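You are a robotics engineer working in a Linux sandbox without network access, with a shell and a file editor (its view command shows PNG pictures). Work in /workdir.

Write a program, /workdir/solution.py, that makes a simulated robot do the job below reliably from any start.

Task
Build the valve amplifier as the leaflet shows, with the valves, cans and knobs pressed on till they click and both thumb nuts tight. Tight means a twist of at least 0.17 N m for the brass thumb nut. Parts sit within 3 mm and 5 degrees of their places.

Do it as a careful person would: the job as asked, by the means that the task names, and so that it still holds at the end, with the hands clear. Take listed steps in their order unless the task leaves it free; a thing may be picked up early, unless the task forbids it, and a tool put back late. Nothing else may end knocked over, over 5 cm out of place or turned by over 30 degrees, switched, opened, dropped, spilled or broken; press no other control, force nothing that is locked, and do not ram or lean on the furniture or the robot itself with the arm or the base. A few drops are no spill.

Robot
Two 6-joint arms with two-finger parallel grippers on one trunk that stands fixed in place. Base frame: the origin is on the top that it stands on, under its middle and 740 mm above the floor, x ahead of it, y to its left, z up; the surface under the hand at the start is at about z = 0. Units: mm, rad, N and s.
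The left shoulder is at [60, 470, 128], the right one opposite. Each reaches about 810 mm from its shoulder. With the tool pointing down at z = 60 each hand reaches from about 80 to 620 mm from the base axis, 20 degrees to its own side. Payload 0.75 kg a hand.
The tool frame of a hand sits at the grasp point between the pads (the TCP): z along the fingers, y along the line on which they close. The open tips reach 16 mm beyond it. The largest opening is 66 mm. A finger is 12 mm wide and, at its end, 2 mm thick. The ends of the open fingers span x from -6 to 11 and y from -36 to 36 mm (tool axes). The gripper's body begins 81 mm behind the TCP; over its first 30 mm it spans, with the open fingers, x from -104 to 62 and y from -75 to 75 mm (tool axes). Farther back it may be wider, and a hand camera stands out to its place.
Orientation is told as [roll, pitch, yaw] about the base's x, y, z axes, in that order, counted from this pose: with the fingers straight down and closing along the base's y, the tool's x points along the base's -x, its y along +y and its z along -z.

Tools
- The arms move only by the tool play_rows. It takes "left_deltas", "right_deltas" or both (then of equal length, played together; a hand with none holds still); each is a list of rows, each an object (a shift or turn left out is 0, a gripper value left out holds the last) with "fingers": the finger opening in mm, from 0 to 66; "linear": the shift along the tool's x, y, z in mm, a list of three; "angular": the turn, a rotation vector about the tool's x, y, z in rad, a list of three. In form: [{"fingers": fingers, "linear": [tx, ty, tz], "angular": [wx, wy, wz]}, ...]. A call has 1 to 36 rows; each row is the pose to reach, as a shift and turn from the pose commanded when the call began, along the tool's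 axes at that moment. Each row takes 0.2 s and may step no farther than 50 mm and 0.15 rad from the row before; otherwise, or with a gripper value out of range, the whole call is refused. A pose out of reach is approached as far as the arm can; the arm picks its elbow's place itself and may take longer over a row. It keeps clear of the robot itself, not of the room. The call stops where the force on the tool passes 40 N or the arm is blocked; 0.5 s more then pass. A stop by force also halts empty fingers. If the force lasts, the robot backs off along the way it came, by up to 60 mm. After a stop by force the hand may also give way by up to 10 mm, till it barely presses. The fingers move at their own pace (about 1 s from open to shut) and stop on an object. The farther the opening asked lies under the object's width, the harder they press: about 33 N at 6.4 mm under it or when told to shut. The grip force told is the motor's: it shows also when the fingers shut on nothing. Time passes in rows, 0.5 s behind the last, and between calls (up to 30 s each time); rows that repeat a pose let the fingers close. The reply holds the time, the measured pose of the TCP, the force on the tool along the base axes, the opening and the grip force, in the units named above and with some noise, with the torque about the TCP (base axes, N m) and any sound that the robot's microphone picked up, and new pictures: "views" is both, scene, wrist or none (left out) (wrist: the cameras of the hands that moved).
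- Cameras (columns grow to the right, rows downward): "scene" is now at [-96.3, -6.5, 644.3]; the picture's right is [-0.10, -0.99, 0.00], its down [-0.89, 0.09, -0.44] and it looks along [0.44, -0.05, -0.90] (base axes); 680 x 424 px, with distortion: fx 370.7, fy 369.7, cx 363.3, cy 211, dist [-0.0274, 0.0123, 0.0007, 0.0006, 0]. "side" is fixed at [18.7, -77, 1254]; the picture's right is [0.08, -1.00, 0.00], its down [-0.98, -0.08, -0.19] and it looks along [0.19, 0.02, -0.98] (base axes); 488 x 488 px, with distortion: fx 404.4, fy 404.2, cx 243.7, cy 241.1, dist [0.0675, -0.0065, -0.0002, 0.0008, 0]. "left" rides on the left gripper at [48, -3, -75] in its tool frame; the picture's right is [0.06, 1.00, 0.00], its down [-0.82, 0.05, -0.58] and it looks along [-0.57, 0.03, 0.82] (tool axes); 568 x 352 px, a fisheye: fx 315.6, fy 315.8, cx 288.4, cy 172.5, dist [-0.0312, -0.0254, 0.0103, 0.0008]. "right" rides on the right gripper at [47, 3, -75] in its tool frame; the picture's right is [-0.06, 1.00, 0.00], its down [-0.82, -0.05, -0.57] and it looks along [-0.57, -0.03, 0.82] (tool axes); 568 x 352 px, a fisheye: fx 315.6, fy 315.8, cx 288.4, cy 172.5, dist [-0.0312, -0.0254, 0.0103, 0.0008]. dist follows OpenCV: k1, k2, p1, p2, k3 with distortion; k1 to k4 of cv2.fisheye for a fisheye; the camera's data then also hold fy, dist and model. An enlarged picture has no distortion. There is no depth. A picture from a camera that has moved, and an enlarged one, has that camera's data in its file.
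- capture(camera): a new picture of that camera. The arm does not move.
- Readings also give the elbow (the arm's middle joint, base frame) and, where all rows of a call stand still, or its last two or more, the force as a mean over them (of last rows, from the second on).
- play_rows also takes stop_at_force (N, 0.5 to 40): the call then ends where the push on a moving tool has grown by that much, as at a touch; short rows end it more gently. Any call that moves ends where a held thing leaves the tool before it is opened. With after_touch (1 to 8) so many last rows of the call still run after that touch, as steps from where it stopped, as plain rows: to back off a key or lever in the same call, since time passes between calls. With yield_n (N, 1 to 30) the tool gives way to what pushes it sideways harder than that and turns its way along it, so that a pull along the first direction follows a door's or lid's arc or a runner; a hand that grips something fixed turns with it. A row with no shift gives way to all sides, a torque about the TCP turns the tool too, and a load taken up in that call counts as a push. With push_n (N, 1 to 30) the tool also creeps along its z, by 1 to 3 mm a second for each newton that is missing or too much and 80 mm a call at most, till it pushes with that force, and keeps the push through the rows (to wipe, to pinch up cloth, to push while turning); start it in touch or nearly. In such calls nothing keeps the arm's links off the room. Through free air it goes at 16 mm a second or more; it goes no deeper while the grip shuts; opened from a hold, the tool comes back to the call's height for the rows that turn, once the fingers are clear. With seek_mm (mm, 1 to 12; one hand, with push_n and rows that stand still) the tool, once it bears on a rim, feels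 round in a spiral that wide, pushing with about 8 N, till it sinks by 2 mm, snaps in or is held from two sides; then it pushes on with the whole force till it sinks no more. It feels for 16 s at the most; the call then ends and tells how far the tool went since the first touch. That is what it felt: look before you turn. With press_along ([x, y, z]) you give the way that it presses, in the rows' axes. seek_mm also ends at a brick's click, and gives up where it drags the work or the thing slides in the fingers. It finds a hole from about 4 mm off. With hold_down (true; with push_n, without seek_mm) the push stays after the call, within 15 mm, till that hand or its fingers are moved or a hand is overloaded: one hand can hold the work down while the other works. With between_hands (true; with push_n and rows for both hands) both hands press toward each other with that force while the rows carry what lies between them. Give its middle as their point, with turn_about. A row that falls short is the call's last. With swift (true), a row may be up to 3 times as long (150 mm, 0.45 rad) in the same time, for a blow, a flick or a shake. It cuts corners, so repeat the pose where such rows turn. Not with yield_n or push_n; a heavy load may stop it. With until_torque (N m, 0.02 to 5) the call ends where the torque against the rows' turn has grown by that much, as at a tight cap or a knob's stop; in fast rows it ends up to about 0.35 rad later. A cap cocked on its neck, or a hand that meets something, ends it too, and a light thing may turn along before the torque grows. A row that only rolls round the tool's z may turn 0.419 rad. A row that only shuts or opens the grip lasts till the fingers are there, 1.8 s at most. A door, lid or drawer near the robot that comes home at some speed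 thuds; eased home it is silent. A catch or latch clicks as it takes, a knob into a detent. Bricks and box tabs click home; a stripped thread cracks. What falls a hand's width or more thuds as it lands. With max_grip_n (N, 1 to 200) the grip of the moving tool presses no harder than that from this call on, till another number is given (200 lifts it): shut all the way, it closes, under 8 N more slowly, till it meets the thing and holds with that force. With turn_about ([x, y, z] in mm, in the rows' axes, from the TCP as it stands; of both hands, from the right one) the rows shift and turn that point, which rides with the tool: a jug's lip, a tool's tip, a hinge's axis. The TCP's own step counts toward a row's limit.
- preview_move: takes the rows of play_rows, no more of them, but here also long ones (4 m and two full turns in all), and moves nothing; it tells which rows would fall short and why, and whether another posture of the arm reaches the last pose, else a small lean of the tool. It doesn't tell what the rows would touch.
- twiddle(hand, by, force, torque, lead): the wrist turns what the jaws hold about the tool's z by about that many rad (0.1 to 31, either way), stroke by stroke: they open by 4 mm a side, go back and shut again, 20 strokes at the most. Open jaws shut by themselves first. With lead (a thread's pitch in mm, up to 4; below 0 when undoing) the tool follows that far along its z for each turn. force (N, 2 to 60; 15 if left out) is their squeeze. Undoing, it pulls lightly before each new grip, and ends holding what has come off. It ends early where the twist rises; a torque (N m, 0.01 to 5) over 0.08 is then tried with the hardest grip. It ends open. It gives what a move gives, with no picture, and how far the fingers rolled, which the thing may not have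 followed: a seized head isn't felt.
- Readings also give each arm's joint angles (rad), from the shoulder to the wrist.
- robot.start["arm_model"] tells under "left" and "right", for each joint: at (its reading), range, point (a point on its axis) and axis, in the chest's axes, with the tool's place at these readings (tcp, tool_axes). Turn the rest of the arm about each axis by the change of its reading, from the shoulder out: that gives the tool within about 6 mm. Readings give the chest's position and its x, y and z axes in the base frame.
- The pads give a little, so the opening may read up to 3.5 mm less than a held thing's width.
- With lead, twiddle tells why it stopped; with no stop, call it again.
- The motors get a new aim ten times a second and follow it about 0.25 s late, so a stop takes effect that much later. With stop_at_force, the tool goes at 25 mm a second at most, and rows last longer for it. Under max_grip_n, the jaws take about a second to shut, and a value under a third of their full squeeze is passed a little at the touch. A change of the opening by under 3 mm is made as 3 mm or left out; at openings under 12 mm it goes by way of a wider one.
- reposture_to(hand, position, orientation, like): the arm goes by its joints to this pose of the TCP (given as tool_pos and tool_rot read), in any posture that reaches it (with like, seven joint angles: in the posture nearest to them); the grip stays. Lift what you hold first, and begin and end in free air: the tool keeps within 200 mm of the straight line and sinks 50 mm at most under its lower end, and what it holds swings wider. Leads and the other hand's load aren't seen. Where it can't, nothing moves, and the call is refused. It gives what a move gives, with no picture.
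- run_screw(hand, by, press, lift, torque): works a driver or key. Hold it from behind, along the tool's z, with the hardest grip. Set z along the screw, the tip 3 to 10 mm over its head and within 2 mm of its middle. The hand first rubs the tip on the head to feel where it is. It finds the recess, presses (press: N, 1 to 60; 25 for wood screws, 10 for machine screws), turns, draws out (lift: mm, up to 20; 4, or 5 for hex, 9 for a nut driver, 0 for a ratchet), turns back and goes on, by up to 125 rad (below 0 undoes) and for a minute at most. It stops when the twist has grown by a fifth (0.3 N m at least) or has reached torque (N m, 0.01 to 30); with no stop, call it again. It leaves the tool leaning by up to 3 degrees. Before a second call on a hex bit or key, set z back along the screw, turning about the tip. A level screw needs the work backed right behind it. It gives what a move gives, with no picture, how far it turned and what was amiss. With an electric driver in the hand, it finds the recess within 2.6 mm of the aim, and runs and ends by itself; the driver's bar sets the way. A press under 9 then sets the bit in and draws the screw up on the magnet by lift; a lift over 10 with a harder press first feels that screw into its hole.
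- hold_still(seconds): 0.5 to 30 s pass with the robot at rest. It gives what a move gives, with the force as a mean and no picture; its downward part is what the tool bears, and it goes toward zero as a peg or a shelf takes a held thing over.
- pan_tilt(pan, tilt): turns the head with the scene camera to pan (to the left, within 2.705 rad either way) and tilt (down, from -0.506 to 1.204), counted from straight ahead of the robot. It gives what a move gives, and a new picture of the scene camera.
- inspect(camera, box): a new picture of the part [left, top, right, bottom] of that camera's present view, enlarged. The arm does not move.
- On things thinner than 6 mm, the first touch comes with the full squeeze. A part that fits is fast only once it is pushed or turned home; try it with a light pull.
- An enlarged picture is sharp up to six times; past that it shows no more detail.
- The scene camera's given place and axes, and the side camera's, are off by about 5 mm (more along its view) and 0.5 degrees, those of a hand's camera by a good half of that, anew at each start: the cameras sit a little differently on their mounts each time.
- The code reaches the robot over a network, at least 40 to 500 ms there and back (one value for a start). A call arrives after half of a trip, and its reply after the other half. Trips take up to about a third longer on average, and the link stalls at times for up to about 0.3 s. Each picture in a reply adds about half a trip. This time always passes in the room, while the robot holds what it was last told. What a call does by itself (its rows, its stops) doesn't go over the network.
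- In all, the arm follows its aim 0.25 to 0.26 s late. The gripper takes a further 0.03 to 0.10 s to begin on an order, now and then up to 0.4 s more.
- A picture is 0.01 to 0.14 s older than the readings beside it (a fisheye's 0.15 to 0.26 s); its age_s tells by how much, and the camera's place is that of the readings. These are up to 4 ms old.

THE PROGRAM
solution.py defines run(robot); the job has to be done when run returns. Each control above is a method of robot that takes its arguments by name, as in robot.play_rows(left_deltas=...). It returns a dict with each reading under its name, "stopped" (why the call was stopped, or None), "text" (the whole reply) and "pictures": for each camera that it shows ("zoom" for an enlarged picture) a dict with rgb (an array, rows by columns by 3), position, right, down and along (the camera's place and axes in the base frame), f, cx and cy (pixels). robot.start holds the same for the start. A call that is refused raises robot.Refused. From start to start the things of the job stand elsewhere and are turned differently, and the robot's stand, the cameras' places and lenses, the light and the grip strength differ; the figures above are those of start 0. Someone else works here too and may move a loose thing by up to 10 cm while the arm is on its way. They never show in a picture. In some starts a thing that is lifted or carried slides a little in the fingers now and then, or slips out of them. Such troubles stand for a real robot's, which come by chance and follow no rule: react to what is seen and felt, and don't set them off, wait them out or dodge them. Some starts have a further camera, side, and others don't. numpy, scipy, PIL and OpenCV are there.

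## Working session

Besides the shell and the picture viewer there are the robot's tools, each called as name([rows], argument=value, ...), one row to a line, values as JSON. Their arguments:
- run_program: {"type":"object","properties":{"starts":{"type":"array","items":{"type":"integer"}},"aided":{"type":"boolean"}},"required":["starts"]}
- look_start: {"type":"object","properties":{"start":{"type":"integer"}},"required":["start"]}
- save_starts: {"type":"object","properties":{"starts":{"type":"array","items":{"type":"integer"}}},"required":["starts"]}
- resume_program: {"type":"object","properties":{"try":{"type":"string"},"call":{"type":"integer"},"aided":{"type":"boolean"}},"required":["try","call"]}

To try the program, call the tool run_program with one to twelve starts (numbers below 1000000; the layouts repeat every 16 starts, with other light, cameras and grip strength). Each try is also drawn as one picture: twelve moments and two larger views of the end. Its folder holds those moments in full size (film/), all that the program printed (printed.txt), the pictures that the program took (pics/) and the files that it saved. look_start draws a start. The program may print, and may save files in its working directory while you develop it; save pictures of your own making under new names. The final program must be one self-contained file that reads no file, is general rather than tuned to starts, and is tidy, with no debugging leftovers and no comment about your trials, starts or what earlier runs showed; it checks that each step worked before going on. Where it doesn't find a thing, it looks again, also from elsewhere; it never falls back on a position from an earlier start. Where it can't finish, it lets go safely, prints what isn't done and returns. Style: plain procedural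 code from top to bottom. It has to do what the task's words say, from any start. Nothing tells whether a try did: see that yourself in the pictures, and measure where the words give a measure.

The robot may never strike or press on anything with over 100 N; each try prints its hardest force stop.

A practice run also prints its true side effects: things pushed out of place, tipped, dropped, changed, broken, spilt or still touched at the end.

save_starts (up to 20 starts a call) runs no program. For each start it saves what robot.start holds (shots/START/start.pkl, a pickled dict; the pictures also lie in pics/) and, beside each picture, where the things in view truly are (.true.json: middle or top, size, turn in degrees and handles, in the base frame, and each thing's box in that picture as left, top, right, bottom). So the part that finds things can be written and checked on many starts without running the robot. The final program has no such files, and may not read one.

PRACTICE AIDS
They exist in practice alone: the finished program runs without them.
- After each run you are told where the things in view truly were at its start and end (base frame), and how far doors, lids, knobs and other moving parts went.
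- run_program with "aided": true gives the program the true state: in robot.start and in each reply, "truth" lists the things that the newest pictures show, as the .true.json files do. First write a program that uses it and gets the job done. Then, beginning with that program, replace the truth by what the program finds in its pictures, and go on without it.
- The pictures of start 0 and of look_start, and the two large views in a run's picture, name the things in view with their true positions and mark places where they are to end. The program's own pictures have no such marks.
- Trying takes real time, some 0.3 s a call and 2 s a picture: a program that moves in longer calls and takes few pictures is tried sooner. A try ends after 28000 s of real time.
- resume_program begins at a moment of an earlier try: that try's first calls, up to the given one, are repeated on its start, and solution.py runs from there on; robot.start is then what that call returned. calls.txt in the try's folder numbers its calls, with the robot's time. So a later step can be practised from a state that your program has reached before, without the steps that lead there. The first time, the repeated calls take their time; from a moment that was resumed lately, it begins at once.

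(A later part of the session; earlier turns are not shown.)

```bash
cd /workdir && python3 ch.py 038 && python3 st.py 038
```

```text
== 038_start83
   [102] 1 transforme C@109,-327,140 slip notfast:177
   [234] 2 rectifier ok C@458,134,100
   [345] 3 capacitor  ok C@395,172,145
   [608] 5 power C@306,-13,158 slip nogo:775
   [1072] 11 guard spa ok C@307,42,164
   [1242] 13 guard ok C@361,-94,211
   [1612] 16 knob ok C@241,-51,83
   [1741] 17 knob C@468,-296,120 slip END 18 real 2855.44 cpu 523.30
== 038_start84
   [63] 0 transforme ok C@316,-234,107
   [213] 3 capacitor  ok C@285,141,131
   [333] 4 capacitor  ok C@513,150,96
   [502] 6 power ok C@344,-9,162
   [628] 7 input ok C@278,70,115
   [746] 8 input ok C@183,-143,215
   [872] 9 shield ok C@199,-380,215
   [955] 10 shield ok C@162,-166,184
   [1083] 13 guard ok C@452,-123,66
   [1264] 15 thumb nut ok C@456,-491,62
   [1410] 16 knob ok C@357,-285,194
   [1492] 17 knob C@366,-326,64 slip END 18 real 2498.13 cpu 423.35
== 038_start86
   [63] 0 transforme ok C@472,-333,137
   [150] 1 transforme ok C@383,-218,118
   [205] 2 rectifier ok C@236,162,108
   [306] 3 capacitor  ok C@246,140,132
   [701] 8 input ok C@94,84,134
   [1134] 15 thumb nut moved:1149 C@302,-238,143 slip NOTFOUND:1370 FAILED:1370
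   [1374] 16 knob ok C@241,-44,89
   [1509] 17 knob C@316,-437,60 slip END 18 real 2614.95 cpu 481.65
== 038_start87
   [195] 3 capacitor  ok C@436,164,104
   [303] 4 capacitor  noroom:315 noroom:345 noroom:375 noroom:405 noroom:435 noroom:465 FAILED:465
   [528] 6 power ok C@309,-189,159
   [880] 10 shield ok C@309,-129,193
   [968] 12 guard spa ok C@362,-252,192
   [1121] 13 guard ok C@461,-96,60
   [1205] 14 thumb nut noroom:1248
   [1553] 17 knob END 18 real 2623.96 cpu 484.40
== 038_start88
   [63] 0 transforme ok C@499,-283,139
   [148] 1 transforme ok C@467,-423,137
   [296] 3 capacitor  ok C@177,84,93
   [519] 6 power ok C@308,184,105
   [658] 7 input ok C@227,199,81
   [773] 8 input ok C@241,179,68
   [1062] 14 thumb nut C@360,-128,187 slip moved:1134 met:1176
   [1450] 16 knob ok C@241,-51,112
   [1532] 17 knob END 18 real 2488.83 cpu 370.28
== 038_start89
   [101] 1 transforme C@621,-310,235 slip reach:152 reach:171 reach:190 reach:209 reach:228 FAILED:228
   [231] 2 rectifier C@276,75,165 slip nogo:372 nogo:408 nogo:511 notfast:560
   [707] 5 power the right hand did not get round the power valve :744 C@336,-110,162 slip
   [864] 6 power C@479,78,50 slip met:922
   [1008] 7 input ok slip
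   [1171] 8 input met2:1184 C@324,67,142 slip
   [1451] 12 guard spa ok C@390,-328,238
   [1565] 14 thumb nut ok C@386,-274,171
   [1711] 15 thumb nut ok C@302,12,140
   [1918] 17 knob END 18 real 3554.57 cpu 729.49
== 038_start90
   [63] 0 transforme ok C@372,-272,159
   [217] 2 rectifier ok C@375,-101,169
   [457] 5 power slip moved:514
   [659] 7 input ok C@452,186,124
   [772] 8 input ok C@216,140,132
   [1218] 15 thumb nut noroom:1235 notfast:1361
   [1400] 16 knob C@236,-64,91 slip met:1477 met:1520 met:1560
   [1654] 17 knob C@339,-394,106 slip END 18 real 2733.16 cpu 485.12
== 038_start91
   [63] 0 transforme ok C@373,31,100
   [252] 3 capacitor  ok C@322,120,157
   [345] 4 capacitor  notthere:372
   [469] 5 power ok C@258,140,141
   [723] 8 input ok C@377,146,197
   [835] 9 shield ok C@309,-65,191
   [962] 11 guard spa ok C@147,-113,178
   [1158] 14 thumb nut ok C@372,-512,166
   [1348] 15 thumb nut ok C@260,-452,64
   [1578] 16 knob C@243,-49,83 slip met2:1650 met2:1685
   [1784] 17 knob END 18 real 2973.68 cpu 530.95
== 038_start92
   [63] 0 transforme ok C@497,-201,140
   [368] 5 power ok C@426,316,72
   [481] 6 power ok C@539,275,126
   [807] 11 guard spa C@503,-352,159 slip badhold:902 badhold:904
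   [1327] 17 knob C@560,-427,181 slip END 18 real 2257.56 cpu 343.80
== 038_start93
   [63] 0 transforme ok C@396,-411,74
   [430] 6 power notthere:437 C@339,106,121 slip notthere:503 notthere:528 noroom:558 noroom:588 FAILED:588
   [591] 7 input ok C@520,245,134
   [699] 8 input ok C@448,95,114
   [838] 10 shield ok C@356,-491,105
   [911] 11 guard spa C@236,19,165 slip met:1004 stopped:1057
   [1194] 13 guard C@396,-107,52 slip notfast:1274
   [1622] 17 knob C@235,-497,45 slip END 18 real 3248.51 cpu 695.99
038_start83 [87 162s]    settle right [-1.32 -1.29 -7.95] [-1.71 -9.9  -6.03  3.49 0 False
038_start83 [288 556s]    settle left [5.13 3.5  6.8 ] [ -6.25   5.78  14.56 -13.9 0 False
038_start83 [513 912s]    settle left [ -2.4   -2.69 -10.75] [  2.6  -19.01   5.71 0 False
038_start83 [848 1551s]    settle right [3.4  4.38 5.86] [ 0.1   2.39 16.72 -1.33  0 False
038_start83 [1338 2380s]    settle right [ 4.75 -5.62 -5.72] [  9.9  -19.25  18.96 0 False
038_start83 [1807 3272s]    settle right [3.29 1.66 7.23] [ -2.34  12.78  10.87    0 False
038_start84 [466 962s]    settle right [ 2.22 -1.86 -8.24] [  3.72 -11.26  -3.78   0 False
038_start84 [531 1087s]    settle right [  0.35   0.24 -12.25] [ -2.39 -19.43   0. 0 False
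038_start86 [135 281s]    settle right [  1.69  -1.16 -10.54] [  2.35 -18.18  -0.0 0 False
038_start86 [136 283s]    settle right [-2.7  -1.28 -7.57] [ -3.09  -3.5  -17.46   1 False
038_start86 [579 1238s]    settle left [-1.44 -4.11 -6.9 ] [  2.53 -15.71   5.46   0 False
038_start87 [85 162s]    settle right [-0.23 -1.45 -9.26] [  0.45 -17.17   3.26    0 False
038_start87 [1189 2217s]    settle right [-6.18 -2.76 -5.34] [ -9.58  -2.14 -14.19 0 False
038_start88 [133 311s]    settle right [ 1.32 -2.72 -9.32] [  0.71 -13.71  -2.64   0 False
038_start88 [158 370s]    settle right [4.27 0.82 7.01] [-0.55  8.48 12.34 -5.47   0 False
038_start88 [734 1600s]    settle right [  0.26  -0.32 -10.84] [  1.49 -12.64  -7. 0 False
038_start89 [293 738s]    settle left [5.19 3.04 7.  ] [-11.42  14.88  -5.12   3.6 0 False
038_start89 [743 1661s]    settle right [  0.29   0.63 -10.71] [ -0.21  -4.18 -26. 3 False
038_start89 [757 1691s]    settle right [-1.2  -0.84 10.41] [-3.13 15.29  3.34  6. 0 False
038_start89 [1113 2360s]    settle left [ 5.6  -2.57  5.51] [-8.17  8.05 10.61 -4. 0 False
038_start89 [1182 2496s]    settle left [-5.87 -5.43  6.21] [  8.9   11.42   2.98  0 False
038_start89 [1183 2498s]    settle left [-4.75 -4.83  7.25] [  7.3   10.49   8.24  1 False
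038_start90 [133 255s]    settle right [ 3.21 -4.31 -9.27] [  5.87 -12.77  -4.46   0 False
038_start90 [670 1244s]    settle left [-2.89 -4.78 -6.3 ] [ 5.61 -9.86 -2.04 12.5 0 False
038_start90 [982 1756s]    settle right [ 2.61 -1.91 -7.74] [ 3.98 -9.94 -5.96  4. 0 False
038_start91 [87 177s]    settle right [ 4.09 -2.47 -8.93] [  5.51 -19.6    9.03    0 False
038_start91 [263 573s]    settle left [ -0.3   -1.75 -10.15] [ -2.64 -30.57  27.   0 False
038_start91 [601 1270s]    settle left [-4.2   1.44 -6.83] [  5.29 -10.2   -4.35 - 0 False
038_start91 [666 1392s]    settle left [-2.11 -2.47 -8.38] [  1.01 -15.31  -0.81   0 False
038_start91 [973 1966s]    settle left [ 2.24  1.1  -8.47] [ -7.47 -17.14   5.58   0 False
038_start91 [1040 2078s]    settle right [  7.78  -5.13 -10.5 ] [ 10.87  -5.46 -21 0 False
038_start91 [1648 3212s]    settle right [ 6.77 -1.43  6.02] [11.83  7.35  8.43  6 0 False
038_start91 [1720 3328s]    settle right [ -8.15  -0.45 -13.23] [-13.55 -12.01 -21 0 False
038_start92 [132 284s]    settle right [  0.1   -2.36 -10.19] [  1.83 -12.49  -8.6 0 False
038_start92 [157 329s]    settle right [1.09 0.39 9.24] [-0.44 22.24 -4.4   0.16   0 False
038_start93 [128 258s]    settle right [-0.5  -2.11 -8.22] [  1.38  -7.84 -13.75   0 False
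038_start93 [153 306s]    settle right [3.15 0.29 8.25] [ 2.23  8.69 13.54 -3.39 - 0 False
038_start93 [1094 2183s]    settle left [-9.07 -3.02 -5.21] [ 18.48 -11.88  -1.28  0 False
0 first 790 [ 2.13  3.3   5.59 10.53 15.55]
0 last 790 [ 0.78  1.45  2.17  4.58 10.73]
1 first 148 [1.21 1.64 2.99 3.3  3.33]
1 last 148 [1.07 1.4  1.59 2.05 3.46]
reposture 338 [0.71 1.1  1.63 4.29 6.75] [-3.5  -1.6   0.    0.4   1.1   2.63]
```

```bash
cd /workdir && cat src/10_head.py src/20_geometry.py src/30_arm.py src/40_camera.py
```

```text
"""Builds the valve amplifier with two soft arms.

The cameras and both arms are first calibrated against the dots on the chassis. Then each part
is found, picked, measured in the hand, put in its place and checked, in the leaflet's order.

Lengths are in mm and angles in rad. A pose is a 4 x 4 matrix. A part's own frame has its origin
in the middle of its lower end and z pointing up along it.
"""
import contextlib
import itertools
from types import SimpleNamespace as Record

import cv2
import numpy as np
from scipy import ndimage
from scipy.optimize import least_squares
from scipy.spatial import cKDTree
from scipy.spatial.transform import Rotation

# All that the program has found out so far; run() fills it.
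S = Record()


class Trouble(Exception):
    """An attempt that did not work; the text says why."""


class Hopeless(Trouble):
    """A trouble that trying again will not mend."""


# ---------------------------------------------------------------- geometry

X, Y, Z = range(3)


def shift(x=0.0, y=0.0, z=0.0):
    offset = np.stack(np.broadcast_arrays(x, y, z), -1)
    pose = np.tile(np.eye(4), offset.shape[:-1] + (1, 1))
    pose[..., :3, 3] = offset
    return pose


def turn(axis, angle):
    i, j = (axis + 1) % 3, (axis + 2) % 3
    pose = np.tile(np.eye(4), np.shape(angle) + (1, 1))
    pose[..., i, i] = pose[..., j, j] = np.cos(angle)
    pose[..., j, i] = np.sin(angle)
    pose[..., i, j] = -np.sin(angle)
    return pose


def frame(axes, origin):
    pose = np.eye(4)
    pose[:3, :3], pose[:3, 3] = axes, origin
    return pose


def from_vector(v):
    """The pose for a shift (first three numbers) and a rotation vector (last three)."""
    return frame(cv2.Rodrigues(np.array(v[3:], float))[0], v[:3])


def to_vector(pose):
    return np.concatenate([pose[..., :3, 3], Rotation.from_matrix(pose[..., :3, :3]).as_rotvec()], -1)


def inverse(pose):
    return np.linalg.inv(pose)


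def apply(pose, points):
    """Points given in the frame of a pose (or of several), in the outer frame."""
    points = np.asarray(points, float)
    origin = pose[..., :3, 3] if points.ndim == 1 else pose[..., None, :3, 3]
    return points @ np.swapaxes(pose[..., :3, :3], -1, -2) + origin


def length(v):
    return np.sqrt(np.einsum("...i,...i", v, v))


def unit(v):
    return v / np.maximum(length(v), 1e-9)[..., None]


def wrap(angle):
    return (angle + np.pi) % (2 * np.pi) - np.pi


def heading(v):
    return np.arctan2(v[..., 1], v[..., 0])


def circle(radius, z, angles):
    return np.stack(np.broadcast_arrays(radius * np.cos(angles), radius * np.sin(angles), z), -1)


def around(count):
    return np.arange(count) * 2 * np.pi / count


def grid(low, high, step, z=0.0):
    steps = np.broadcast_to(step, 2)
    x, y = np.meshgrid(*(np.arange(a, b + 1e-6, s) for a, b, s in zip(low, high, steps)), indexing="ij")
    return np.stack([x, y, np.full(x.shape, float(z))], -1)


def between(a, b, shares):
    """Poses on the straight way from a to b."""
    step = to_vector(inverse(a) @ b)
    return np.array([a @ from_vector(step * share) for share in shares])


# ---------------------------------------------------------------- the arms

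LEFT, RIGHT = "left", "right"
SHOULDER = {LEFT: (60, 470, 128), RIGHT: (60, -470, 128)}
UPPER_ARM, CRANK, FOREARM, WRIST_TO_TCP = 305.94, 0.1974, 300.0, 199.8
LOWEST = np.array([-2.6, -1.5, 0.42, -2.3, 0.3, -2.98])  # clear of the stops and of singular postures
HIGHEST = np.array([2.6, 1.17, 2.95, 2.3, 2.14, 2.98])
PARKED = np.array([0.0, -0.6, 1.85, 0.0, 1.85, 0.0])
DOWN = turn(Y, np.pi)
# Friction leaves each joint short of its aim. It lags by USUAL_LAG when it goes the way of the
# sign of DEAD_BAND, as it does on the way down, and by DEAD_BAND less when it goes the other way.
DEAD_BAND = np.array([0.007, 0.028, 0.013, 0.01, -0.01, 0.008])
USUAL_LAG = np.array([0.0035, -0.002, 0.001, 0.005, -0.005, 0.004])
RUN_UP = np.array([0.008, 0.022, 0.012, 0.01, -0.01, 0.008])
STIFFNESS = np.array([135, 280, 390, 65, 105, 5]) * 1000.0  # N mm for each rad of lag


def links(hand, q):
    """The frames of the elbow, the wrist and the tool for these joint angles."""
    elbow = shift(*SHOULDER[hand]) @ turn(Z, q[..., 0]) @ turn(Y, q[..., 1] + CRANK) @ shift(z=UPPER_ARM)
    wrist = elbow @ turn(Y, q[..., 2] - CRANK) @ shift(z=FOREARM)
    tool = wrist @ turn(Z, q[..., 3]) @ turn(Y, q[..., 4]) @ turn(Z, q[..., 5]) @ shift(z=WRIST_TO_TCP)
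    return elbow, wrist, tool


def solve_joints(hand, pose):
    """Joint angles for a tool pose, elbow up; NaN where it is too far."""
    centre = pose[..., :3, 3] - WRIST_TO_TCP * pose[..., :3, 2] - SHOULDER[hand]
    far = length(centre)
    with np.errstate(invalid="ignore"):
        bend = np.arccos((far ** 2 - UPPER_ARM ** 2 - FOREARM ** 2) / (2 * UPPER_ARM * FOREARM))
    lean = np.arccos(centre[..., 2] / far) - np.arctan2(FOREARM * np.sin(bend), UPPER_ARM + FOREARM * np.cos(bend))
    rest = turn(Y, -lean - bend) @ turn(Z, -heading(centre)) @ pose
    return np.stack([heading(centre), lean - CRANK, bend + CRANK, np.arctan2(rest[..., 1, 2], rest[..., 0, 2]),
                     np.arccos(np.clip(rest[..., 2, 2], -1, 1)), np.arctan2(rest[..., 2, 1], -rest[..., 2, 0])], -1)


def tool_pose(hand, motors):
    """Where the tool truly is at these motor readings."""
    arm = S.arms[hand]
    return arm.base @ links(hand, motors + arm.offsets)[2]


def motors_for(hand, pose):
    arm = S.arms[hand]
    return wrap(solve_joints(hand, inverse(arm.base) @ pose) - arm.offsets)


def joint_room(motors):
    """How far the nearest joint is from its limit; below zero where the pose is out of reach."""
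    return np.nan_to_num(np.minimum(motors - LOWEST, HIGHEST - motors).min(-1), nan=-1.0)


def stretch(hand, motors):
    """How far the wrist is from the shoulder's upright axis; close to it the arm's place is badly known."""
    return length(links(hand, motors)[1][..., :2, 3] - SHOULDER[hand][:2])


def other_than(hand):
    return RIGHT if hand == LEFT else LEFT


def read_pose(hand):
    axes = Rotation.from_euler("xyz", S.now[hand + "_tool_rot"]).as_matrix()
    return frame(axes @ DOWN[:3, :3], S.now[hand + "_tool_pos"])


def motors_now(hand):
    return solve_joints(hand, read_pose(hand))


def tool_now(hand):
    return tool_pose(hand, motors_now(hand))


def opening(hand):
    return S.now[hand + "_gripper_width"]


def act(name, **arguments):
    """One call to the robot; keeps its readings."""
    try:
        reply = getattr(S.robot, name)(**arguments)
    except S.robot.Refused as refusal:
        raise Trouble(f"the robot refused a call: {refusal}") from None
    if "left_tool_pos" in reply:
        S.now = reply
    S.clicks += any(sound in line for line in reply["text"].splitlines() if line.startswith("heard") for sound in ("snap", "click"))
    return reply


def rows_to(hand, aims):
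    return [{"linear": v[:3].tolist(), "angular": v[3:].tolist()} for v in to_vector(inverse(S.arms[hand].aim) @ aims)]


def play(hand, aims, fingers=None, **options):
    """One call of rows; aims are poses as the motors read them. Tells whether all were played."""
    arm, rows = S.arms[hand], rows_to(hand, aims)
    if fingers is not None:
        rows[0]["fingers"] = float(fingers)
    reply = act("play_rows", **{hand + "_deltas": rows}, **options)
    arm.aim = aims[-1]
    played = not reply["stopped"] and "out of reach" not in reply["text"]
    if not played or "push_n" in options:
        lose_aim(hand)
    if arm.held and "left the tool" in str(reply["stopped"]):
        lose_hold(hand)
    return played


def lose_hold(hand):
    held, S.arms[hand].held = S.arms[hand].held, None
    S.lost_at = (tool_now(hand) @ held.pose)[:3, 3]
    raise Trouble(f"the {held.kind.name} slipped out of the {hand} hand")


def lose_aim(hand):
    """After a stop or a push the commanded pose is only known to be near the measured one."""
    arm = S.arms[hand]
    arm.goal, arm.backwards, arm.aim_known = motors_now(hand), np.zeros(6), False
    arm.aim = links(hand, arm.goal + arm.lag)[2]


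def reset_aim(hand):
    """In free air, command a known pose again, one at which friction holds the arm where it is.

    Where the robot refuses, the estimate has to do for the next move."""
    arm = S.arms[hand]
    if not arm.aim_known:
        lose_aim(hand)
        aim = links(hand, arm.goal + arm.lag - DEAD_BAND / 2)[2]
        angles = Rotation.from_matrix((aim @ DOWN)[:3, :3]).as_euler("xyz")
        with contextlib.suppress(Trouble):
            act("reposture_to", hand=hand, position=aim[:3, 3].tolist(), orientation=angles.tolist(),
                like=list(S.now[hand + "_joint angles"]))
            arm.aim, arm.backwards, arm.aim_known = aim, np.full(6, 0.5), True


def follow(hand, waypoints, step=45.0, **options):
    """Go by the joints through these motor angles, about `step` mm a row, making up for friction."""
    arm = S.arms[hand]
    aims, last = [], solve_joints(hand, arm.aim)
    for goal in waypoints:
        arm.backwards = np.where(abs(goal - arm.goal) > 2e-4, (goal - arm.goal) * DEAD_BAND < 0, arm.backwards)
        ends = np.array([arm.goal, goal]) + arm.lag - DEAD_BAND * arm.backwards
        fine = links(hand, np.linspace(*ends, 13))[2]
        moves = to_vector(inverse(fine[:-1]) @ fine[1:])
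        pace = step
        if arm.held and arm.held.kind is TRANSFORMER:  # at full stretch the shoulder lifts this load only slowly
            pace = min(step, np.interp(stretch(hand, ends).max(), (490, 560), (30, 7)))
        count = int(12 * max(length(moves[:, :3]).max() / pace, length(moves[:, 3:]).max() / 0.135)) + 1
        rows = np.linspace(*ends, count + 1)[1:]
        jump = to_vector(inverse(links(hand, last)[2]) @ links(hand, rows[0])[2])
        if length(jump[:3]) > 49 or length(jump[3:]) > 0.145:
            aims.append((last + rows[0]) / 2)
        aims += list(rows)
        arm.goal, last = goal, rows[-1]
    poses = links(hand, np.array(aims))[2]
    return all(play(hand, poses[first:first + 36], **options) for first in range(0, len(poses), 36))


def set_fingers(hand, width, **options):
    return play(hand, S.arms[hand].aim[None], fingers=width, **options)


def tool_goal(hand):
    return tool_pose(hand, S.arms[hand].goal)


def slide(hand, end, step=12.0, **options):
    """Move the tool in a straight line to a pose."""
    way = to_vector(inverse(tool_goal(hand)) @ end)
    count = int(max(length(way[:3]) / step, length(way[3:]) / 0.1)) + 1
    motors = motors_for(hand, between(tool_goal(hand), end, np.linspace(0, 1, count + 1)[1:]))
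    if joint_room(motors).min() < -0.12:
        raise Trouble("a straight move is out of reach")
    return follow(hand, [*motors, motors[-1]], **options)


def off_by(hand, pose):
    return length(tool_now(hand)[:3, 3] - pose[:3, 3])


def learn_lag(hand):
    """Make up for most of a clear miss, and for less of a small one, which may be chance."""
    arm = S.arms[hand]
    share = np.interp(off_by(hand, tool_goal(hand)), (1, 3), (0.45, 0.85))
    arm.lag = np.clip(arm.lag + share * (arm.goal - motors_now(hand)), USUAL_LAG - 0.05, USUAL_LAG + 0.05)


def settle(hand, pose, within=0.8, run_up=RUN_UP):
    """Bring the tool exactly to a pose in free air, learning how far each joint lags."""
    goal = motors_for(hand, pose)
    if joint_room(goal) < -0.1:
        raise Trouble("the place is out of reach")
    reset_aim(hand)
    for _ in range(4):
        if not follow(hand, goal - np.outer((1, 1, 0.5, 0.15, 0, 0), run_up)) or length(S.now[hand + "_contact_force"]) > 22:
            raise Trouble("the hand met something on its way")
        note("   settle", hand, tool_now(hand)[:3, 3] - pose[:3, 3], 1000 * (goal - motors_now(hand)))  # dev
        learn_lag(hand)
        if off_by(hand, pose) < within:
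            break


def reach_in(hand, pose):
    """Slide the open fingers on to a pose, stopping at a touch. Tells whether they got there."""
    for _ in range(3):
        free = slide(hand, pose, stop_at_force=12)
        miss = to_vector(inverse(pose) @ tool_now(hand))[:3]
        note("reached", miss, free)  # dev
        if not free or length(miss) < 3:
            break
        learn_lag(hand)
    return miss[2] > -4.5


# ---------------------------------------------------------------- cameras

SCENE = "scene"
WORK_AREA = [(-50, -400, 0), (-50, 380, 0), (720, -600, 60), (720, 420, 60), (150, -560, 60), (150, 420, 60)]


def given_pose(picture):
    u, _, v = np.linalg.svd(np.column_stack([picture["right"], picture["down"], picture["along"]]))
    return frame(u @ v, picture["position"])


def camera_pose(camera, given=None):
    """The true pose of a camera: now, or when it was said to be at `given`."""
    if camera == SCENE:
        return S.scene_pose
    arm = S.arms[camera]
    motors = motors_now(camera) if given is None else solve_joints(camera, given @ inverse(arm.given_mount))
    return tool_pose(camera, motors) @ arm.mount


def raw_pixels(camera, rays):
    """Where rays in a camera's frame fall in its plain, distorted picture."""
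    lens = S.robot.start["pictures"][camera]
    off_axis = np.maximum(length(rays[:, :2]), 1e-9)
    angle = np.arctan2(off_axis, rays[:, 2])
    radius = angle if lens.get("model") == "fisheye" else np.tan(np.minimum(angle, 1.05))
    radius = radius * (1 + lens["dist"][0] * radius ** 2 + lens["dist"][1] * radius ** 4)
    return rays[:, :2] * (lens["f"] * radius / off_axis)[:, None] + (lens["cx"], lens["cy"])


def box_round(camera, points):
    """The part of a camera's picture that holds these points."""
    pixels = raw_pixels(camera, apply(inverse(camera_pose(camera)), points))
    size = S.robot.start["pictures"][camera]["rgb"].shape[1::-1]
    return np.clip(pixels.min(0), 0, size), np.clip(pixels.max(0), 0, size)


def enlarge(camera, low, high):
    if (high - low).min() < 8:
        raise Trouble(f"the place is out of the {camera} camera's view")
    box = [int(v) for v in (*np.floor(low), *np.ceil(high))]
    picture = act("inspect", camera=camera, box=box)["pictures"]["zoom"]
    given = given_pose(picture)
    return Record(camera=camera, rgb=picture["rgb"], f=picture["f"], centre=np.array([picture["cx"], picture["cy"]]),
                  given=given, pose=camera_pose(camera, given), hidden_by=hand_hulls(camera))


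def look(camera, points):
    """An enlarged picture that shows these points."""
    return enlarge(camera, *box_round(camera, np.asarray(points, float)))


def panorama(points, tiles=3, f=1000.0):
    """One sharp picture from the scene camera, put together from enlarged ones."""
    low, high = box_round(SCENE, np.asarray(points, float))
    size = (high - low) / tiles
    parts = [enlarge(SCENE, np.maximum(low + size * cell - 2, low), np.minimum(low + size * np.add(cell, 1) + 2, high))
             for cell in np.ndindex(tiles, tiles)]
    corners = np.array([(np.array([(0, 0), p.rgb.shape[1::-1]]) - p.centre) * f / p.f for p in parts]).reshape(-1, 2)
    centre = -np.floor(corners.min(0))
    width, height = np.ceil(corners.max(0) + centre).astype(int)
    rgb = np.zeros((height, width, 3), np.uint8)
    for part in parts:
        scale = f / part.f
        matrix = np.column_stack([scale * np.eye(2), centre - scale * part.centre])
        warped = cv2.warpAffine(part.rgb, matrix, (width, height))
        shown = cv2.warpAffine(np.uint8(part.rgb.any(-1)), matrix, (width, height), flags=cv2.INTER_NEAREST)
        inside = cv2.erode(shown, np.ones((3, 3))) > 0
        rgb[inside] = warped[inside]
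    return Record(camera=SCENE, rgb=rgb, f=f, centre=centre, pose=S.scene_pose, hidden_by=[])


def project(view, points, pose=None):
    local = apply(inverse(view.pose if pose is None else pose), points)
    return view.f * local[..., :2] / np.maximum(local[..., 2:], 1.0) + view.centre


def on_level(view, pixels, z):
    """The points at height z that these pixels show."""
    flat = (np.asarray(pixels, float) - view.centre) / view.f
    rays = np.concatenate([flat, np.ones_like(flat[..., :1])], -1) @ view.pose[:3, :3].T
    return view.pose[:3, 3] + rays * ((z - view.pose[2, 3]) / np.minimum(rays[..., 2:], -1e-3))


def pixels_per_mm(view, point):
    return view.f / max(apply(inverse(view.pose), point)[2], 1.0)


def cube(centre, half):
    return np.asarray(centre, float) + np.multiply(half, 2 * np.array(list(np.ndindex(2, 2, 2))) - 1)
```

```bash
cd /workdir && cat src/44_shapes.py src/48_world.py
```

```text
# ---------------------------------------------------------------- what the parts look like

ANY, RED, YELLOW, BLUE, BLACK, COPPER, BRASS, GREY, PAPER, DARK = range(10)
# Each colour's log(red / green), log(blue / green) and log(brightness) against the chassis's
# plate: the middles, then the spreads.
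COLOURS = {RED: ((0.9, 0.06, -1.0), (0.4, 0.2, 0.9)), YELLOW: ((0.12, -1.15, -0.6), (0.15, 0.55, 0.9)),
           BLUE: ((-0.38, 0.75, -0.85), (0.28, 0.33, 0.9)), BLACK: ((-0.06, 0.12, -1.7), (0.25, 0.25, 0.75)),
           COPPER: ((0.42, -0.27, -0.85), (0.2, 0.2, 0.9)), BRASS: ((0.21, -0.92, -1.0), (0.13, 0.35, 1.3)),
           GREY: ((-0.07, 0.15, -0.4), (0.13, 0.13, 1.2)), PAPER: ((0, 0.05, 0.05), (0.12, 0.2, 0.35)),
           DARK: ((0.2, -0.2, -2.2), (1.5, 1.5, 1.0))}
UP, UNDER = (0, 0, 1), (0, 0, -1)


def piece(points, colour=ANY, weight=1.0, facing=None, solid=False):
    """A convex piece of a thing. A flat one shows only from the side that it is facing."""
    return Record(points=np.asarray(points, float), colour=colour, weight=weight, facing=facing, solid=solid)


def disc(radius, z, x=0.0, y=0.0):
    return circle(radius, z, around(32)) + (x, y, 0)


def drum(radius, low, high, rounding=0.0):
    bends = np.linspace(0, np.pi / 2, 5 if rounding else 1)
    return np.concatenate([disc(radius, low)] + [disc(radius - rounding * (1 - np.cos(a)), high - rounding * (1 - np.sin(a)))
                                                 for a in bends])


def rounded_block(half, rounding):
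    ball = unit(np.array([p for p in np.ndindex(3, 3, 3) if p != (1, 1, 1)]) - 1.0)
    return (cube((0, 0, half[2]), np.subtract(half, rounding))[:, None] + rounding * ball).reshape(-1, 3)


def part_kind(name, shape, half, height, mark, sign, grip, width=None, plugs_in=False, most_tilt=np.pi):
    """A part is looked for by its `sign`: a colour at the point `mark`, or rings of these radii on its top, above that point.
    For fitting it is held from above at the height `grip`, where it is `width` wide."""
    return Record(name=name, shape=shape, half=np.broadcast_to(half, 2), is_round=np.isscalar(half), height=height,
                  mark=np.array(mark, float), sign=sign, grip=grip, width=width or 2 * np.min(half), plugs_in=plugs_in,
                  most_tilt=most_tilt, corners=np.concatenate([part.points for part in shape]))


def plug():
    return [piece(drum(9.3, 2, 13), ANY, 0.4), piece(drum(4, 0, 13), ANY, 0.4)]


def valve(name, colour, radius, height):
    glass = radius - 0.9
    dome = np.concatenate([disc((glass - 2.2) * np.cos(a), height - 8.7 + 4.8 * np.sin(a)) for a in np.linspace(-1.3, 1.3, 7)])
    shape = [piece(drum(radius, 13, 31.5, 0.8), colour, 1.6, solid=True), piece(drum(glass, 31.5, height, 7.5), ANY, 0.5),
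             piece(disc(radius, 13), colour, 0.5, UNDER), piece(disc(radius - 0.5, 31.5), ANY, 0.5, UP), piece(dome, ANY, 0.5, solid=True),
             *(piece(disc(glass - 0.7, z), ANY, 0.4, solid=True) for z in (36, height - 15.5))] + plug()
    return part_kind(name, shape, radius, height, (0, 0, 22), colour, height - 12, 2 * glass, plugs_in=True)


def tube(radius, bore, low, high, colour, inside):
    return [piece(drum(radius, low, high), colour), piece(disc(radius, high), colour, 1.0, UP),
            piece(disc(bore, high), inside, 1.0 + 4 / bore, UP), piece(disc(bore, 0), inside, 1.0, UNDER)]


RECTIFIER = valve("rectifier valve", BLACK, 16, 99)
POWER_VALVE = valve("power valve", RED, 15.5, 89)
INPUT_VALVE = valve("input valve", YELLOW, 14.5, 69)
CAN = part_kind("capacitor can", [piece(drum(15, 13, 71, 1.5), BLUE, solid=True), piece(disc(12, 71), GREY, 0.7, UP)] + plug(),
                15, 71, (0, 0, 38), BLUE, 59, plugs_in=True)
SHIELD = part_kind("valve shield", tube(20, 17.7, 0, 66, COPPER, ANY), 20, 66, (0, 0, 22), COPPER, 60, most_tilt=np.pi / 2)
SPACER = part_kind("guard spacer", tube(10, 2.9, 0, 52, GREY, DARK), 10, 52, (0, 0, 26), (2.9, 10), 48, most_tilt=np.pi / 2)
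NUT = part_kind(
    "thumb nut",
    [piece(drum(12.2, 5, 14, 0.6), BRASS, solid=True), piece(disc(11.7, 14), BRASS, 0.7, UP), piece(disc(2.75, 14), ANY, 2.0, UP),
     piece(drum(6.3, 0, 5), BRASS, 0.7), piece(disc(11.7, 5), BRASS, 0.7, UNDER), piece(disc(2.75, 0), ANY, 2.0, UNDER)],
    12.2, 14, (0, 0, 12), BRASS, 19)
KNOB = part_kind(
    "knob",
    [piece(drum(13.7, 0, 18, 1.0), BLACK), piece(disc(12.2, 18), GREY, 1.0, UP), piece(disc(3.2, 0), ANY, 3.0, UNDER)],
    13.7, 18, (0, 0, 18), (12.2,), 19)
TRANSFORMER = part_kind(
    "output transformer",
    [piece(rounded_block((26, 23, 25), 4), BLACK), piece(cube((0, 0, 50), (26, 10, 0)), GREY, 1.0, UP),
     *(piece(cube((side * 26, 0, 35), (0, 10, 15)), GREY, 0.7, (side, 0, 0)) for side in (-1, 1))],
    (26, 23), 50, (0, 0, 15), BLACK, 42)
GUARD = part_kind(
    "valve guard",
    [piece(cube((0, 0, 5), (156, 28, 0)), GREY, 0.6, UP),
     *(piece(disc(radius, 5, side * x), ANY, 1.0, UP) for radius, x in ((21.4, 30), (17.9, 88), (3, 143)) for side in (-1, 1))],
    (156, 28), 5, (30, 0, 5), (21.4,), 8, most_tilt=0.3)
KINDS = (TRANSFORMER, RECTIFIER, CAN, POWER_VALVE, INPUT_VALVE, SHIELD, SPACER, GUARD, NUT, KNOB)
LEAFLET_HALF, LEAFLET_SLANT, LEAFLET_LEAN = 214, 292, 0.61
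GUARD_REST_Z = 16.0

# The chassis's frame lies on the table under its middle, x along it and y towards its back.
CHASSIS_HALF = (172, 100)
PLATE_Z, SOCKET_Z, STUD_TOP, SHAFT_TOP = 45.0, 59.5, 114.0, 58.0
FRONT_ROW, BACK_ROW = -8, 62
SOCKETS = np.array([(x, FRONT_ROW, SOCKET_Z) for x in (-88, -30, 30, 88)] + [(x, BACK_ROW, SOCKET_Z) for x in (-52, 0, 52)])
PIN_HOLES = np.concatenate([socket + circle(8.73, 0, around(8)) for socket in SOCKETS])
DIAL_DOTS = np.concatenate([circle(18.77, PLATE_Z, np.radians(np.linspace(-45, 225, 11))) + (x, -71.1, 0)
                            for x in (-49.4, 49.4)])
DOTS = np.concatenate([PIN_HOLES, DIAL_DOTS])


def pair(kind, x, y, z):
    return [(kind, shift(side * x, y, z)) for side in (-1, 1)]


# The leaflet's steps in their order: each part's kind and its seat on the chassis.
STEPS = (pair(TRANSFORMER, 119, 61, PLATE_Z) + [(RECTIFIER, shift(0, BACK_ROW, 46.5))] + pair(CAN, 52, BACK_ROW, 46.5)
         + pair(POWER_VALVE, 88, FRONT_ROW, 46.5) + pair(INPUT_VALVE, 30, FRONT_ROW, 46.5) + pair(SHIELD, 30, FRONT_ROW, PLATE_Z)
         + pair(SPACER, 143, FRONT_ROW, PLATE_Z) + [(GUARD, shift(0, FRONT_ROW, 97))] + pair(NUT, 143, FRONT_ROW, 102)
         + pair(KNOB, 50, -72, 47.5))


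# ---------------------------------------------------------------- what is in the way

def solid(pose, half, low, high, rounding=0.0):
    """An upright box in a frame, its corners rounded; fully rounded it is a cylinder."""
    return Record(inverse=inverse(pose @ shift(z=(low + high) / 2)), rounding=rounding,
                  half=np.append(np.broadcast_to(half, 2), (high - low) / 2))


def from_corner(a, b):
    """The distance from a corner for these gaps to its two sides; below zero inside it."""
    return np.hypot(np.maximum(a, 0), np.maximum(b, 0)) + np.minimum(np.maximum(a, b), 0)


def distance(points, solids, beyond=60.0):
    """From each point to the nearest solid, below zero inside it, and `beyond` at the most."""
    nearest = np.full(points.size // 3, beyond, np.float32)
    columns = np.array([*points.reshape(-1, 3).T, np.ones_like(nearest)], np.float32)
    for thing in solids:
        gaps = abs(np.float32(thing.inverse[:3]) @ columns) - np.float32(thing.half[:, None])
        near = np.flatnonzero(gaps.max(0) < nearest)
        x, y, z = gaps[:, near]
        nearest[near] = np.minimum(nearest[near], from_corner(from_corner(x + thing.rounding, y + thing.rounding) - thing.rounding, z))
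    return nearest.reshape(points.shape[:-1])


def part_solid(kind, pose):
    return solid(pose, kind.half, 0, kind.height, kind.half[0] if kind.is_round else 0)


def post_solids():
    return [solid(np.eye(4), 58, 0, 50, 58), solid(shift(-10), 42, 0, 700, 42)]


def fixed_solids():
    """The chassis, the robot's post and the feet of its arms."""
    solids = [solid(S.chassis, CHASSIS_HALF, 0, PLATE_Z + 2), *post_solids()]
    for hand in (LEFT, RIGHT):
        foot = shift(*SHOULDER[hand][:2])
        solids += [solid(foot, 110, 0, 72, 110), solid(foot, 65, 0, 170, 65)]
    return solids


def room_solids():
    """The wall behind the table, the neighbours' work on both sides, and the leaflet."""
    solids = [solid(shift(835), (100, 2000), 0, 2000), solid(shift(700, 640), (180, 200), 0, 250),
              solid(shift(700, -880), (180, 200), 0, 250)]
    if S.leaflet is not None:
        solids.append(solid(S.leaflet @ shift(5), (5, LEAFLET_HALF), 0, LEAFLET_SLANT))
    return solids


def chassis_solids():
    """What stands on the chassis."""
    solids = [solid(S.chassis @ shift(x, y), 17, 0, SOCKET_Z, 17) for x, y, _ in SOCKETS]
    solids += [solid(S.chassis @ shift(x, FRONT_ROW), 3, 0, STUD_TOP, 3) for x in (-143, 143)]
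    solids += [solid(S.chassis @ shift(x, -72), 4, 0, SHAFT_TOP, 4) for x in (-50, 50)]
    return solids + [part_solid(kind, S.chassis @ seat) for kind, seat in S.fitted]


def obstacles(leave_out=None):
    """All that is known to be in the way; before the survey, anything may stand anywhere on the table."""
    if not S.loose and not S.fitted:
        return [*post_solids(), solid(shift(400), (400, 900), 0, 120), solid(shift(700), (110, 900), 0, 250)]
    loose = [part_solid(part.kind, part.pose) for part in S.loose if part is not leave_out]
    return fixed_solids() + room_solids() + chassis_solids() + loose


# The gripper's rail, its camera and the bracket behind, as middles and half sizes in the tool frame.
HAND_BOXES = (((1, 0, -89), (22, 75, 12)), ((49, 0, -87), (13, 22, 13)), ((-79, 0, -118), (25, 25, 22)),
              ((-20, 0, -120), (60, 30, 22)))
BODY = np.concatenate([middle + half * (2 * np.array(list(np.ndindex(3, 1 + half[1] // 11, 2))) / (2, half[1] // 11, 1) - 1)
                       for middle, half in HAND_BOXES])
WRIST, WRIST_RADIUS = np.array([(0, 0, -150), (0, 0, -200)]), 48
TIP = 16.0


def finger_points(width, rises=(0, 4, 9, 15, 22, 30, 40, 52, 65, 78, 92)):
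    """Points on each of the two fingers, at these distances from their tips."""
    return np.array([[(across * min(6 + 0.3 * rise, 27), side * (width / 2 + out * min(2 + 0.37 * rise, 26)), TIP - rise)
                      for rise in rises for across in (-1, 0, 1) for out in (0, 1)] for side in (-1, 1)])


def part_points(kind):
    rim = disc(kind.half[0], 0)[::4] if kind.is_round else grid(-kind.half, kind.half, kind.half / (kind.half // 20 + 1)).reshape(-1, 3)
    return np.concatenate([rim + (0, 0, z) for z in np.linspace(0, kind.height, kind.height // 20 + 2)])


def hand_hulls(camera):
    """The convex pieces of the hands that may hide things from a camera."""
    hulls = []
    for hand in (LEFT, RIGHT) if camera == SCENE else (camera,):
        boxes = [cube(middle, half) for middle, half in HAND_BOXES if camera == SCENE]
        hulls += [apply(tool_now(hand), points) for points in (*finger_points(opening(hand), (0, 60)), *boxes)]
    return hulls


def hand_solids(tool, width):
    fingers = [solid(tool @ shift(y=side * (width / 2 + thick / 2)), (half, thick / 2), TIP - rise, TIP - rise + 16)
               for side in (-1, 1) for rise in (16, 32, 48, 64, 80) for half, thick in [(6 + 0.3 * rise, 2 + 0.37 * rise)]]
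    boxes = [solid(tool @ shift(*middle), half[:2], -half[2], half[2]) for middle, half in HAND_BOXES]
    return fingers + boxes + [solid(tool, WRIST_RADIUS, -250, -110, WRIST_RADIUS)]


def other_hand(hand):
    other = other_than(hand)
    held, tool = S.arms[other].held, tool_now(other)
    return hand_solids(tool, opening(other)) + ([part_solid(held.kind, tool @ held.pose)] if held else [])


def room_for_hand(tools, width, solids):
    """How near the hand comes to these solids at each tool pose; its body has to keep farther off."""
    body, wrist = apply(tools, BODY), apply(tools, WRIST)
    return np.minimum.reduce([distance(apply(tools, finger_points(width).reshape(-1, 3)), solids).min(-1),
                              np.minimum(distance(body, solids), body[..., 2] - 20).min(-1) - 6,
                              np.minimum(distance(wrist, solids, 120.0), wrist[..., 2] - 20).min(-1) - WRIST_RADIUS])


def room_on_the_way(hand, tools, solids):
    """Like room_for_hand, with what the hand carries, and keeping above things that may have been moved."""
    held = S.arms[hand].held
    points = finger_points(opening(hand), (0,)).reshape(-1, 3)
    if held:
        points = np.concatenate([points, apply(held.pose, part_points(held.kind))])
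    points = apply(tools, points)
    return np.minimum(room_for_hand(tools, opening(hand), solids), np.minimum(distance(points, solids), points[..., 2] - 42).min(-1))


def raised(hand, motors, level, swing):
    """These motor angles with the tool brought up to a level: straight up, or by swinging the shoulder."""
    tool = tool_pose(hand, motors)
    rise = max(level - tool[2, 3], 0)
    straight = motors_for(hand, shift(z=rise) @ tool)
    if not swing and joint_room(straight) > 0:
        return straight
    wrist = links(hand, motors)[1][:3, 3] - SHOULDER[hand]
    return motors - min(rise / length(wrist), max(np.arctan2(length(wrist[:2]), wrist[2]) - 0.4, 0)) * np.eye(6)[1]


def ways_between(hand, here, goal):
    """Lists of postures from one to another, the plainest first, each with what it costs in mm of room."""
    yield [here, here, goal, goal], 0.0
    for level, swing in itertools.product(range(90, 370, 25), (False, True)):
        yield [here, raised(hand, here, level, swing), raised(hand, goal, level, swing), goal], 0.03 * level
    random = np.random.default_rng(S.attempts)
    for level in random.uniform(90, 300, 120):
        up, down = raised(hand, here, level, False), raised(hand, goal, level, False)
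        aside = np.clip(up + random.uniform(0, 1, 6) * (down - up) + random.normal(0, 0.25, 6), LOWEST, HIGHEST)
        yield [here, up, aside, down, goal], 14.0


def travel(hand, goal, **options):
    """Go to these motor angles on the plainest way that keeps clear of everything known."""
    if joint_room(goal) < -0.15:
        raise Trouble("the place is out of reach")
    if abs(S.arms[hand].lag - USUAL_LAG).max() > 0.02:  # more than friction explains: the robot may have changed a command
        S.arms[hand].lag, S.arms[hand].aim_known = USUAL_LAG, False
    reset_aim(hand)
    here, solids = S.arms[hand].goal, obstacles() + other_hand(hand)
    ends = room_on_the_way(hand, tool_pose(hand, np.array([here, goal])), solids)
    best = Record(cost=np.inf)
    for way, cost in ways_between(hand, here, goal):
        if best.cost <= cost:
            break
        tools = tool_pose(hand, np.concatenate([np.linspace(a, b, 14) for a, b in zip(way, way[1:])]))
        room = room_on_the_way(hand, tools, solids)
        from_ends = length(tools[:, :3, 3] - tools[[0, -1], None, :3, 3])
        wanted = np.minimum((ends[:, None] + 0.3 * from_ends).min(0), 30) - 2
        touch = max((np.minimum(wanted - 20, 0) - room).max(), 0)
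        cost += max((wanted - room).max(), 0) + 5 * touch
        if cost < best.cost:
            best = Record(cost=cost, touch=touch, waypoints=way[1:])
    note("  travel", hand, tool_pose(hand, goal)[:3, 3], "cost", best.cost, "touch", best.touch, len(best.waypoints), ends)  # dev
    if best.touch > 0 or ends[1] < -8:
        raise Trouble("there is no clear way for the hand")
    if not follow(hand, [*best.waypoints, goal], 30.0 if S.arms[hand].held else 45.0, **options):
        raise Trouble("the hand was stopped on its way")


def park(hand):
    if abs(S.arms[hand].goal - PARKED).max() > 0.01:
        travel(hand, PARKED)


def approach(hand, pose, **options):
    """Travel to a pose in free air and settle there."""
    travel(hand, motors_for(hand, pose) - RUN_UP, **options)
    settle(hand, pose)
```

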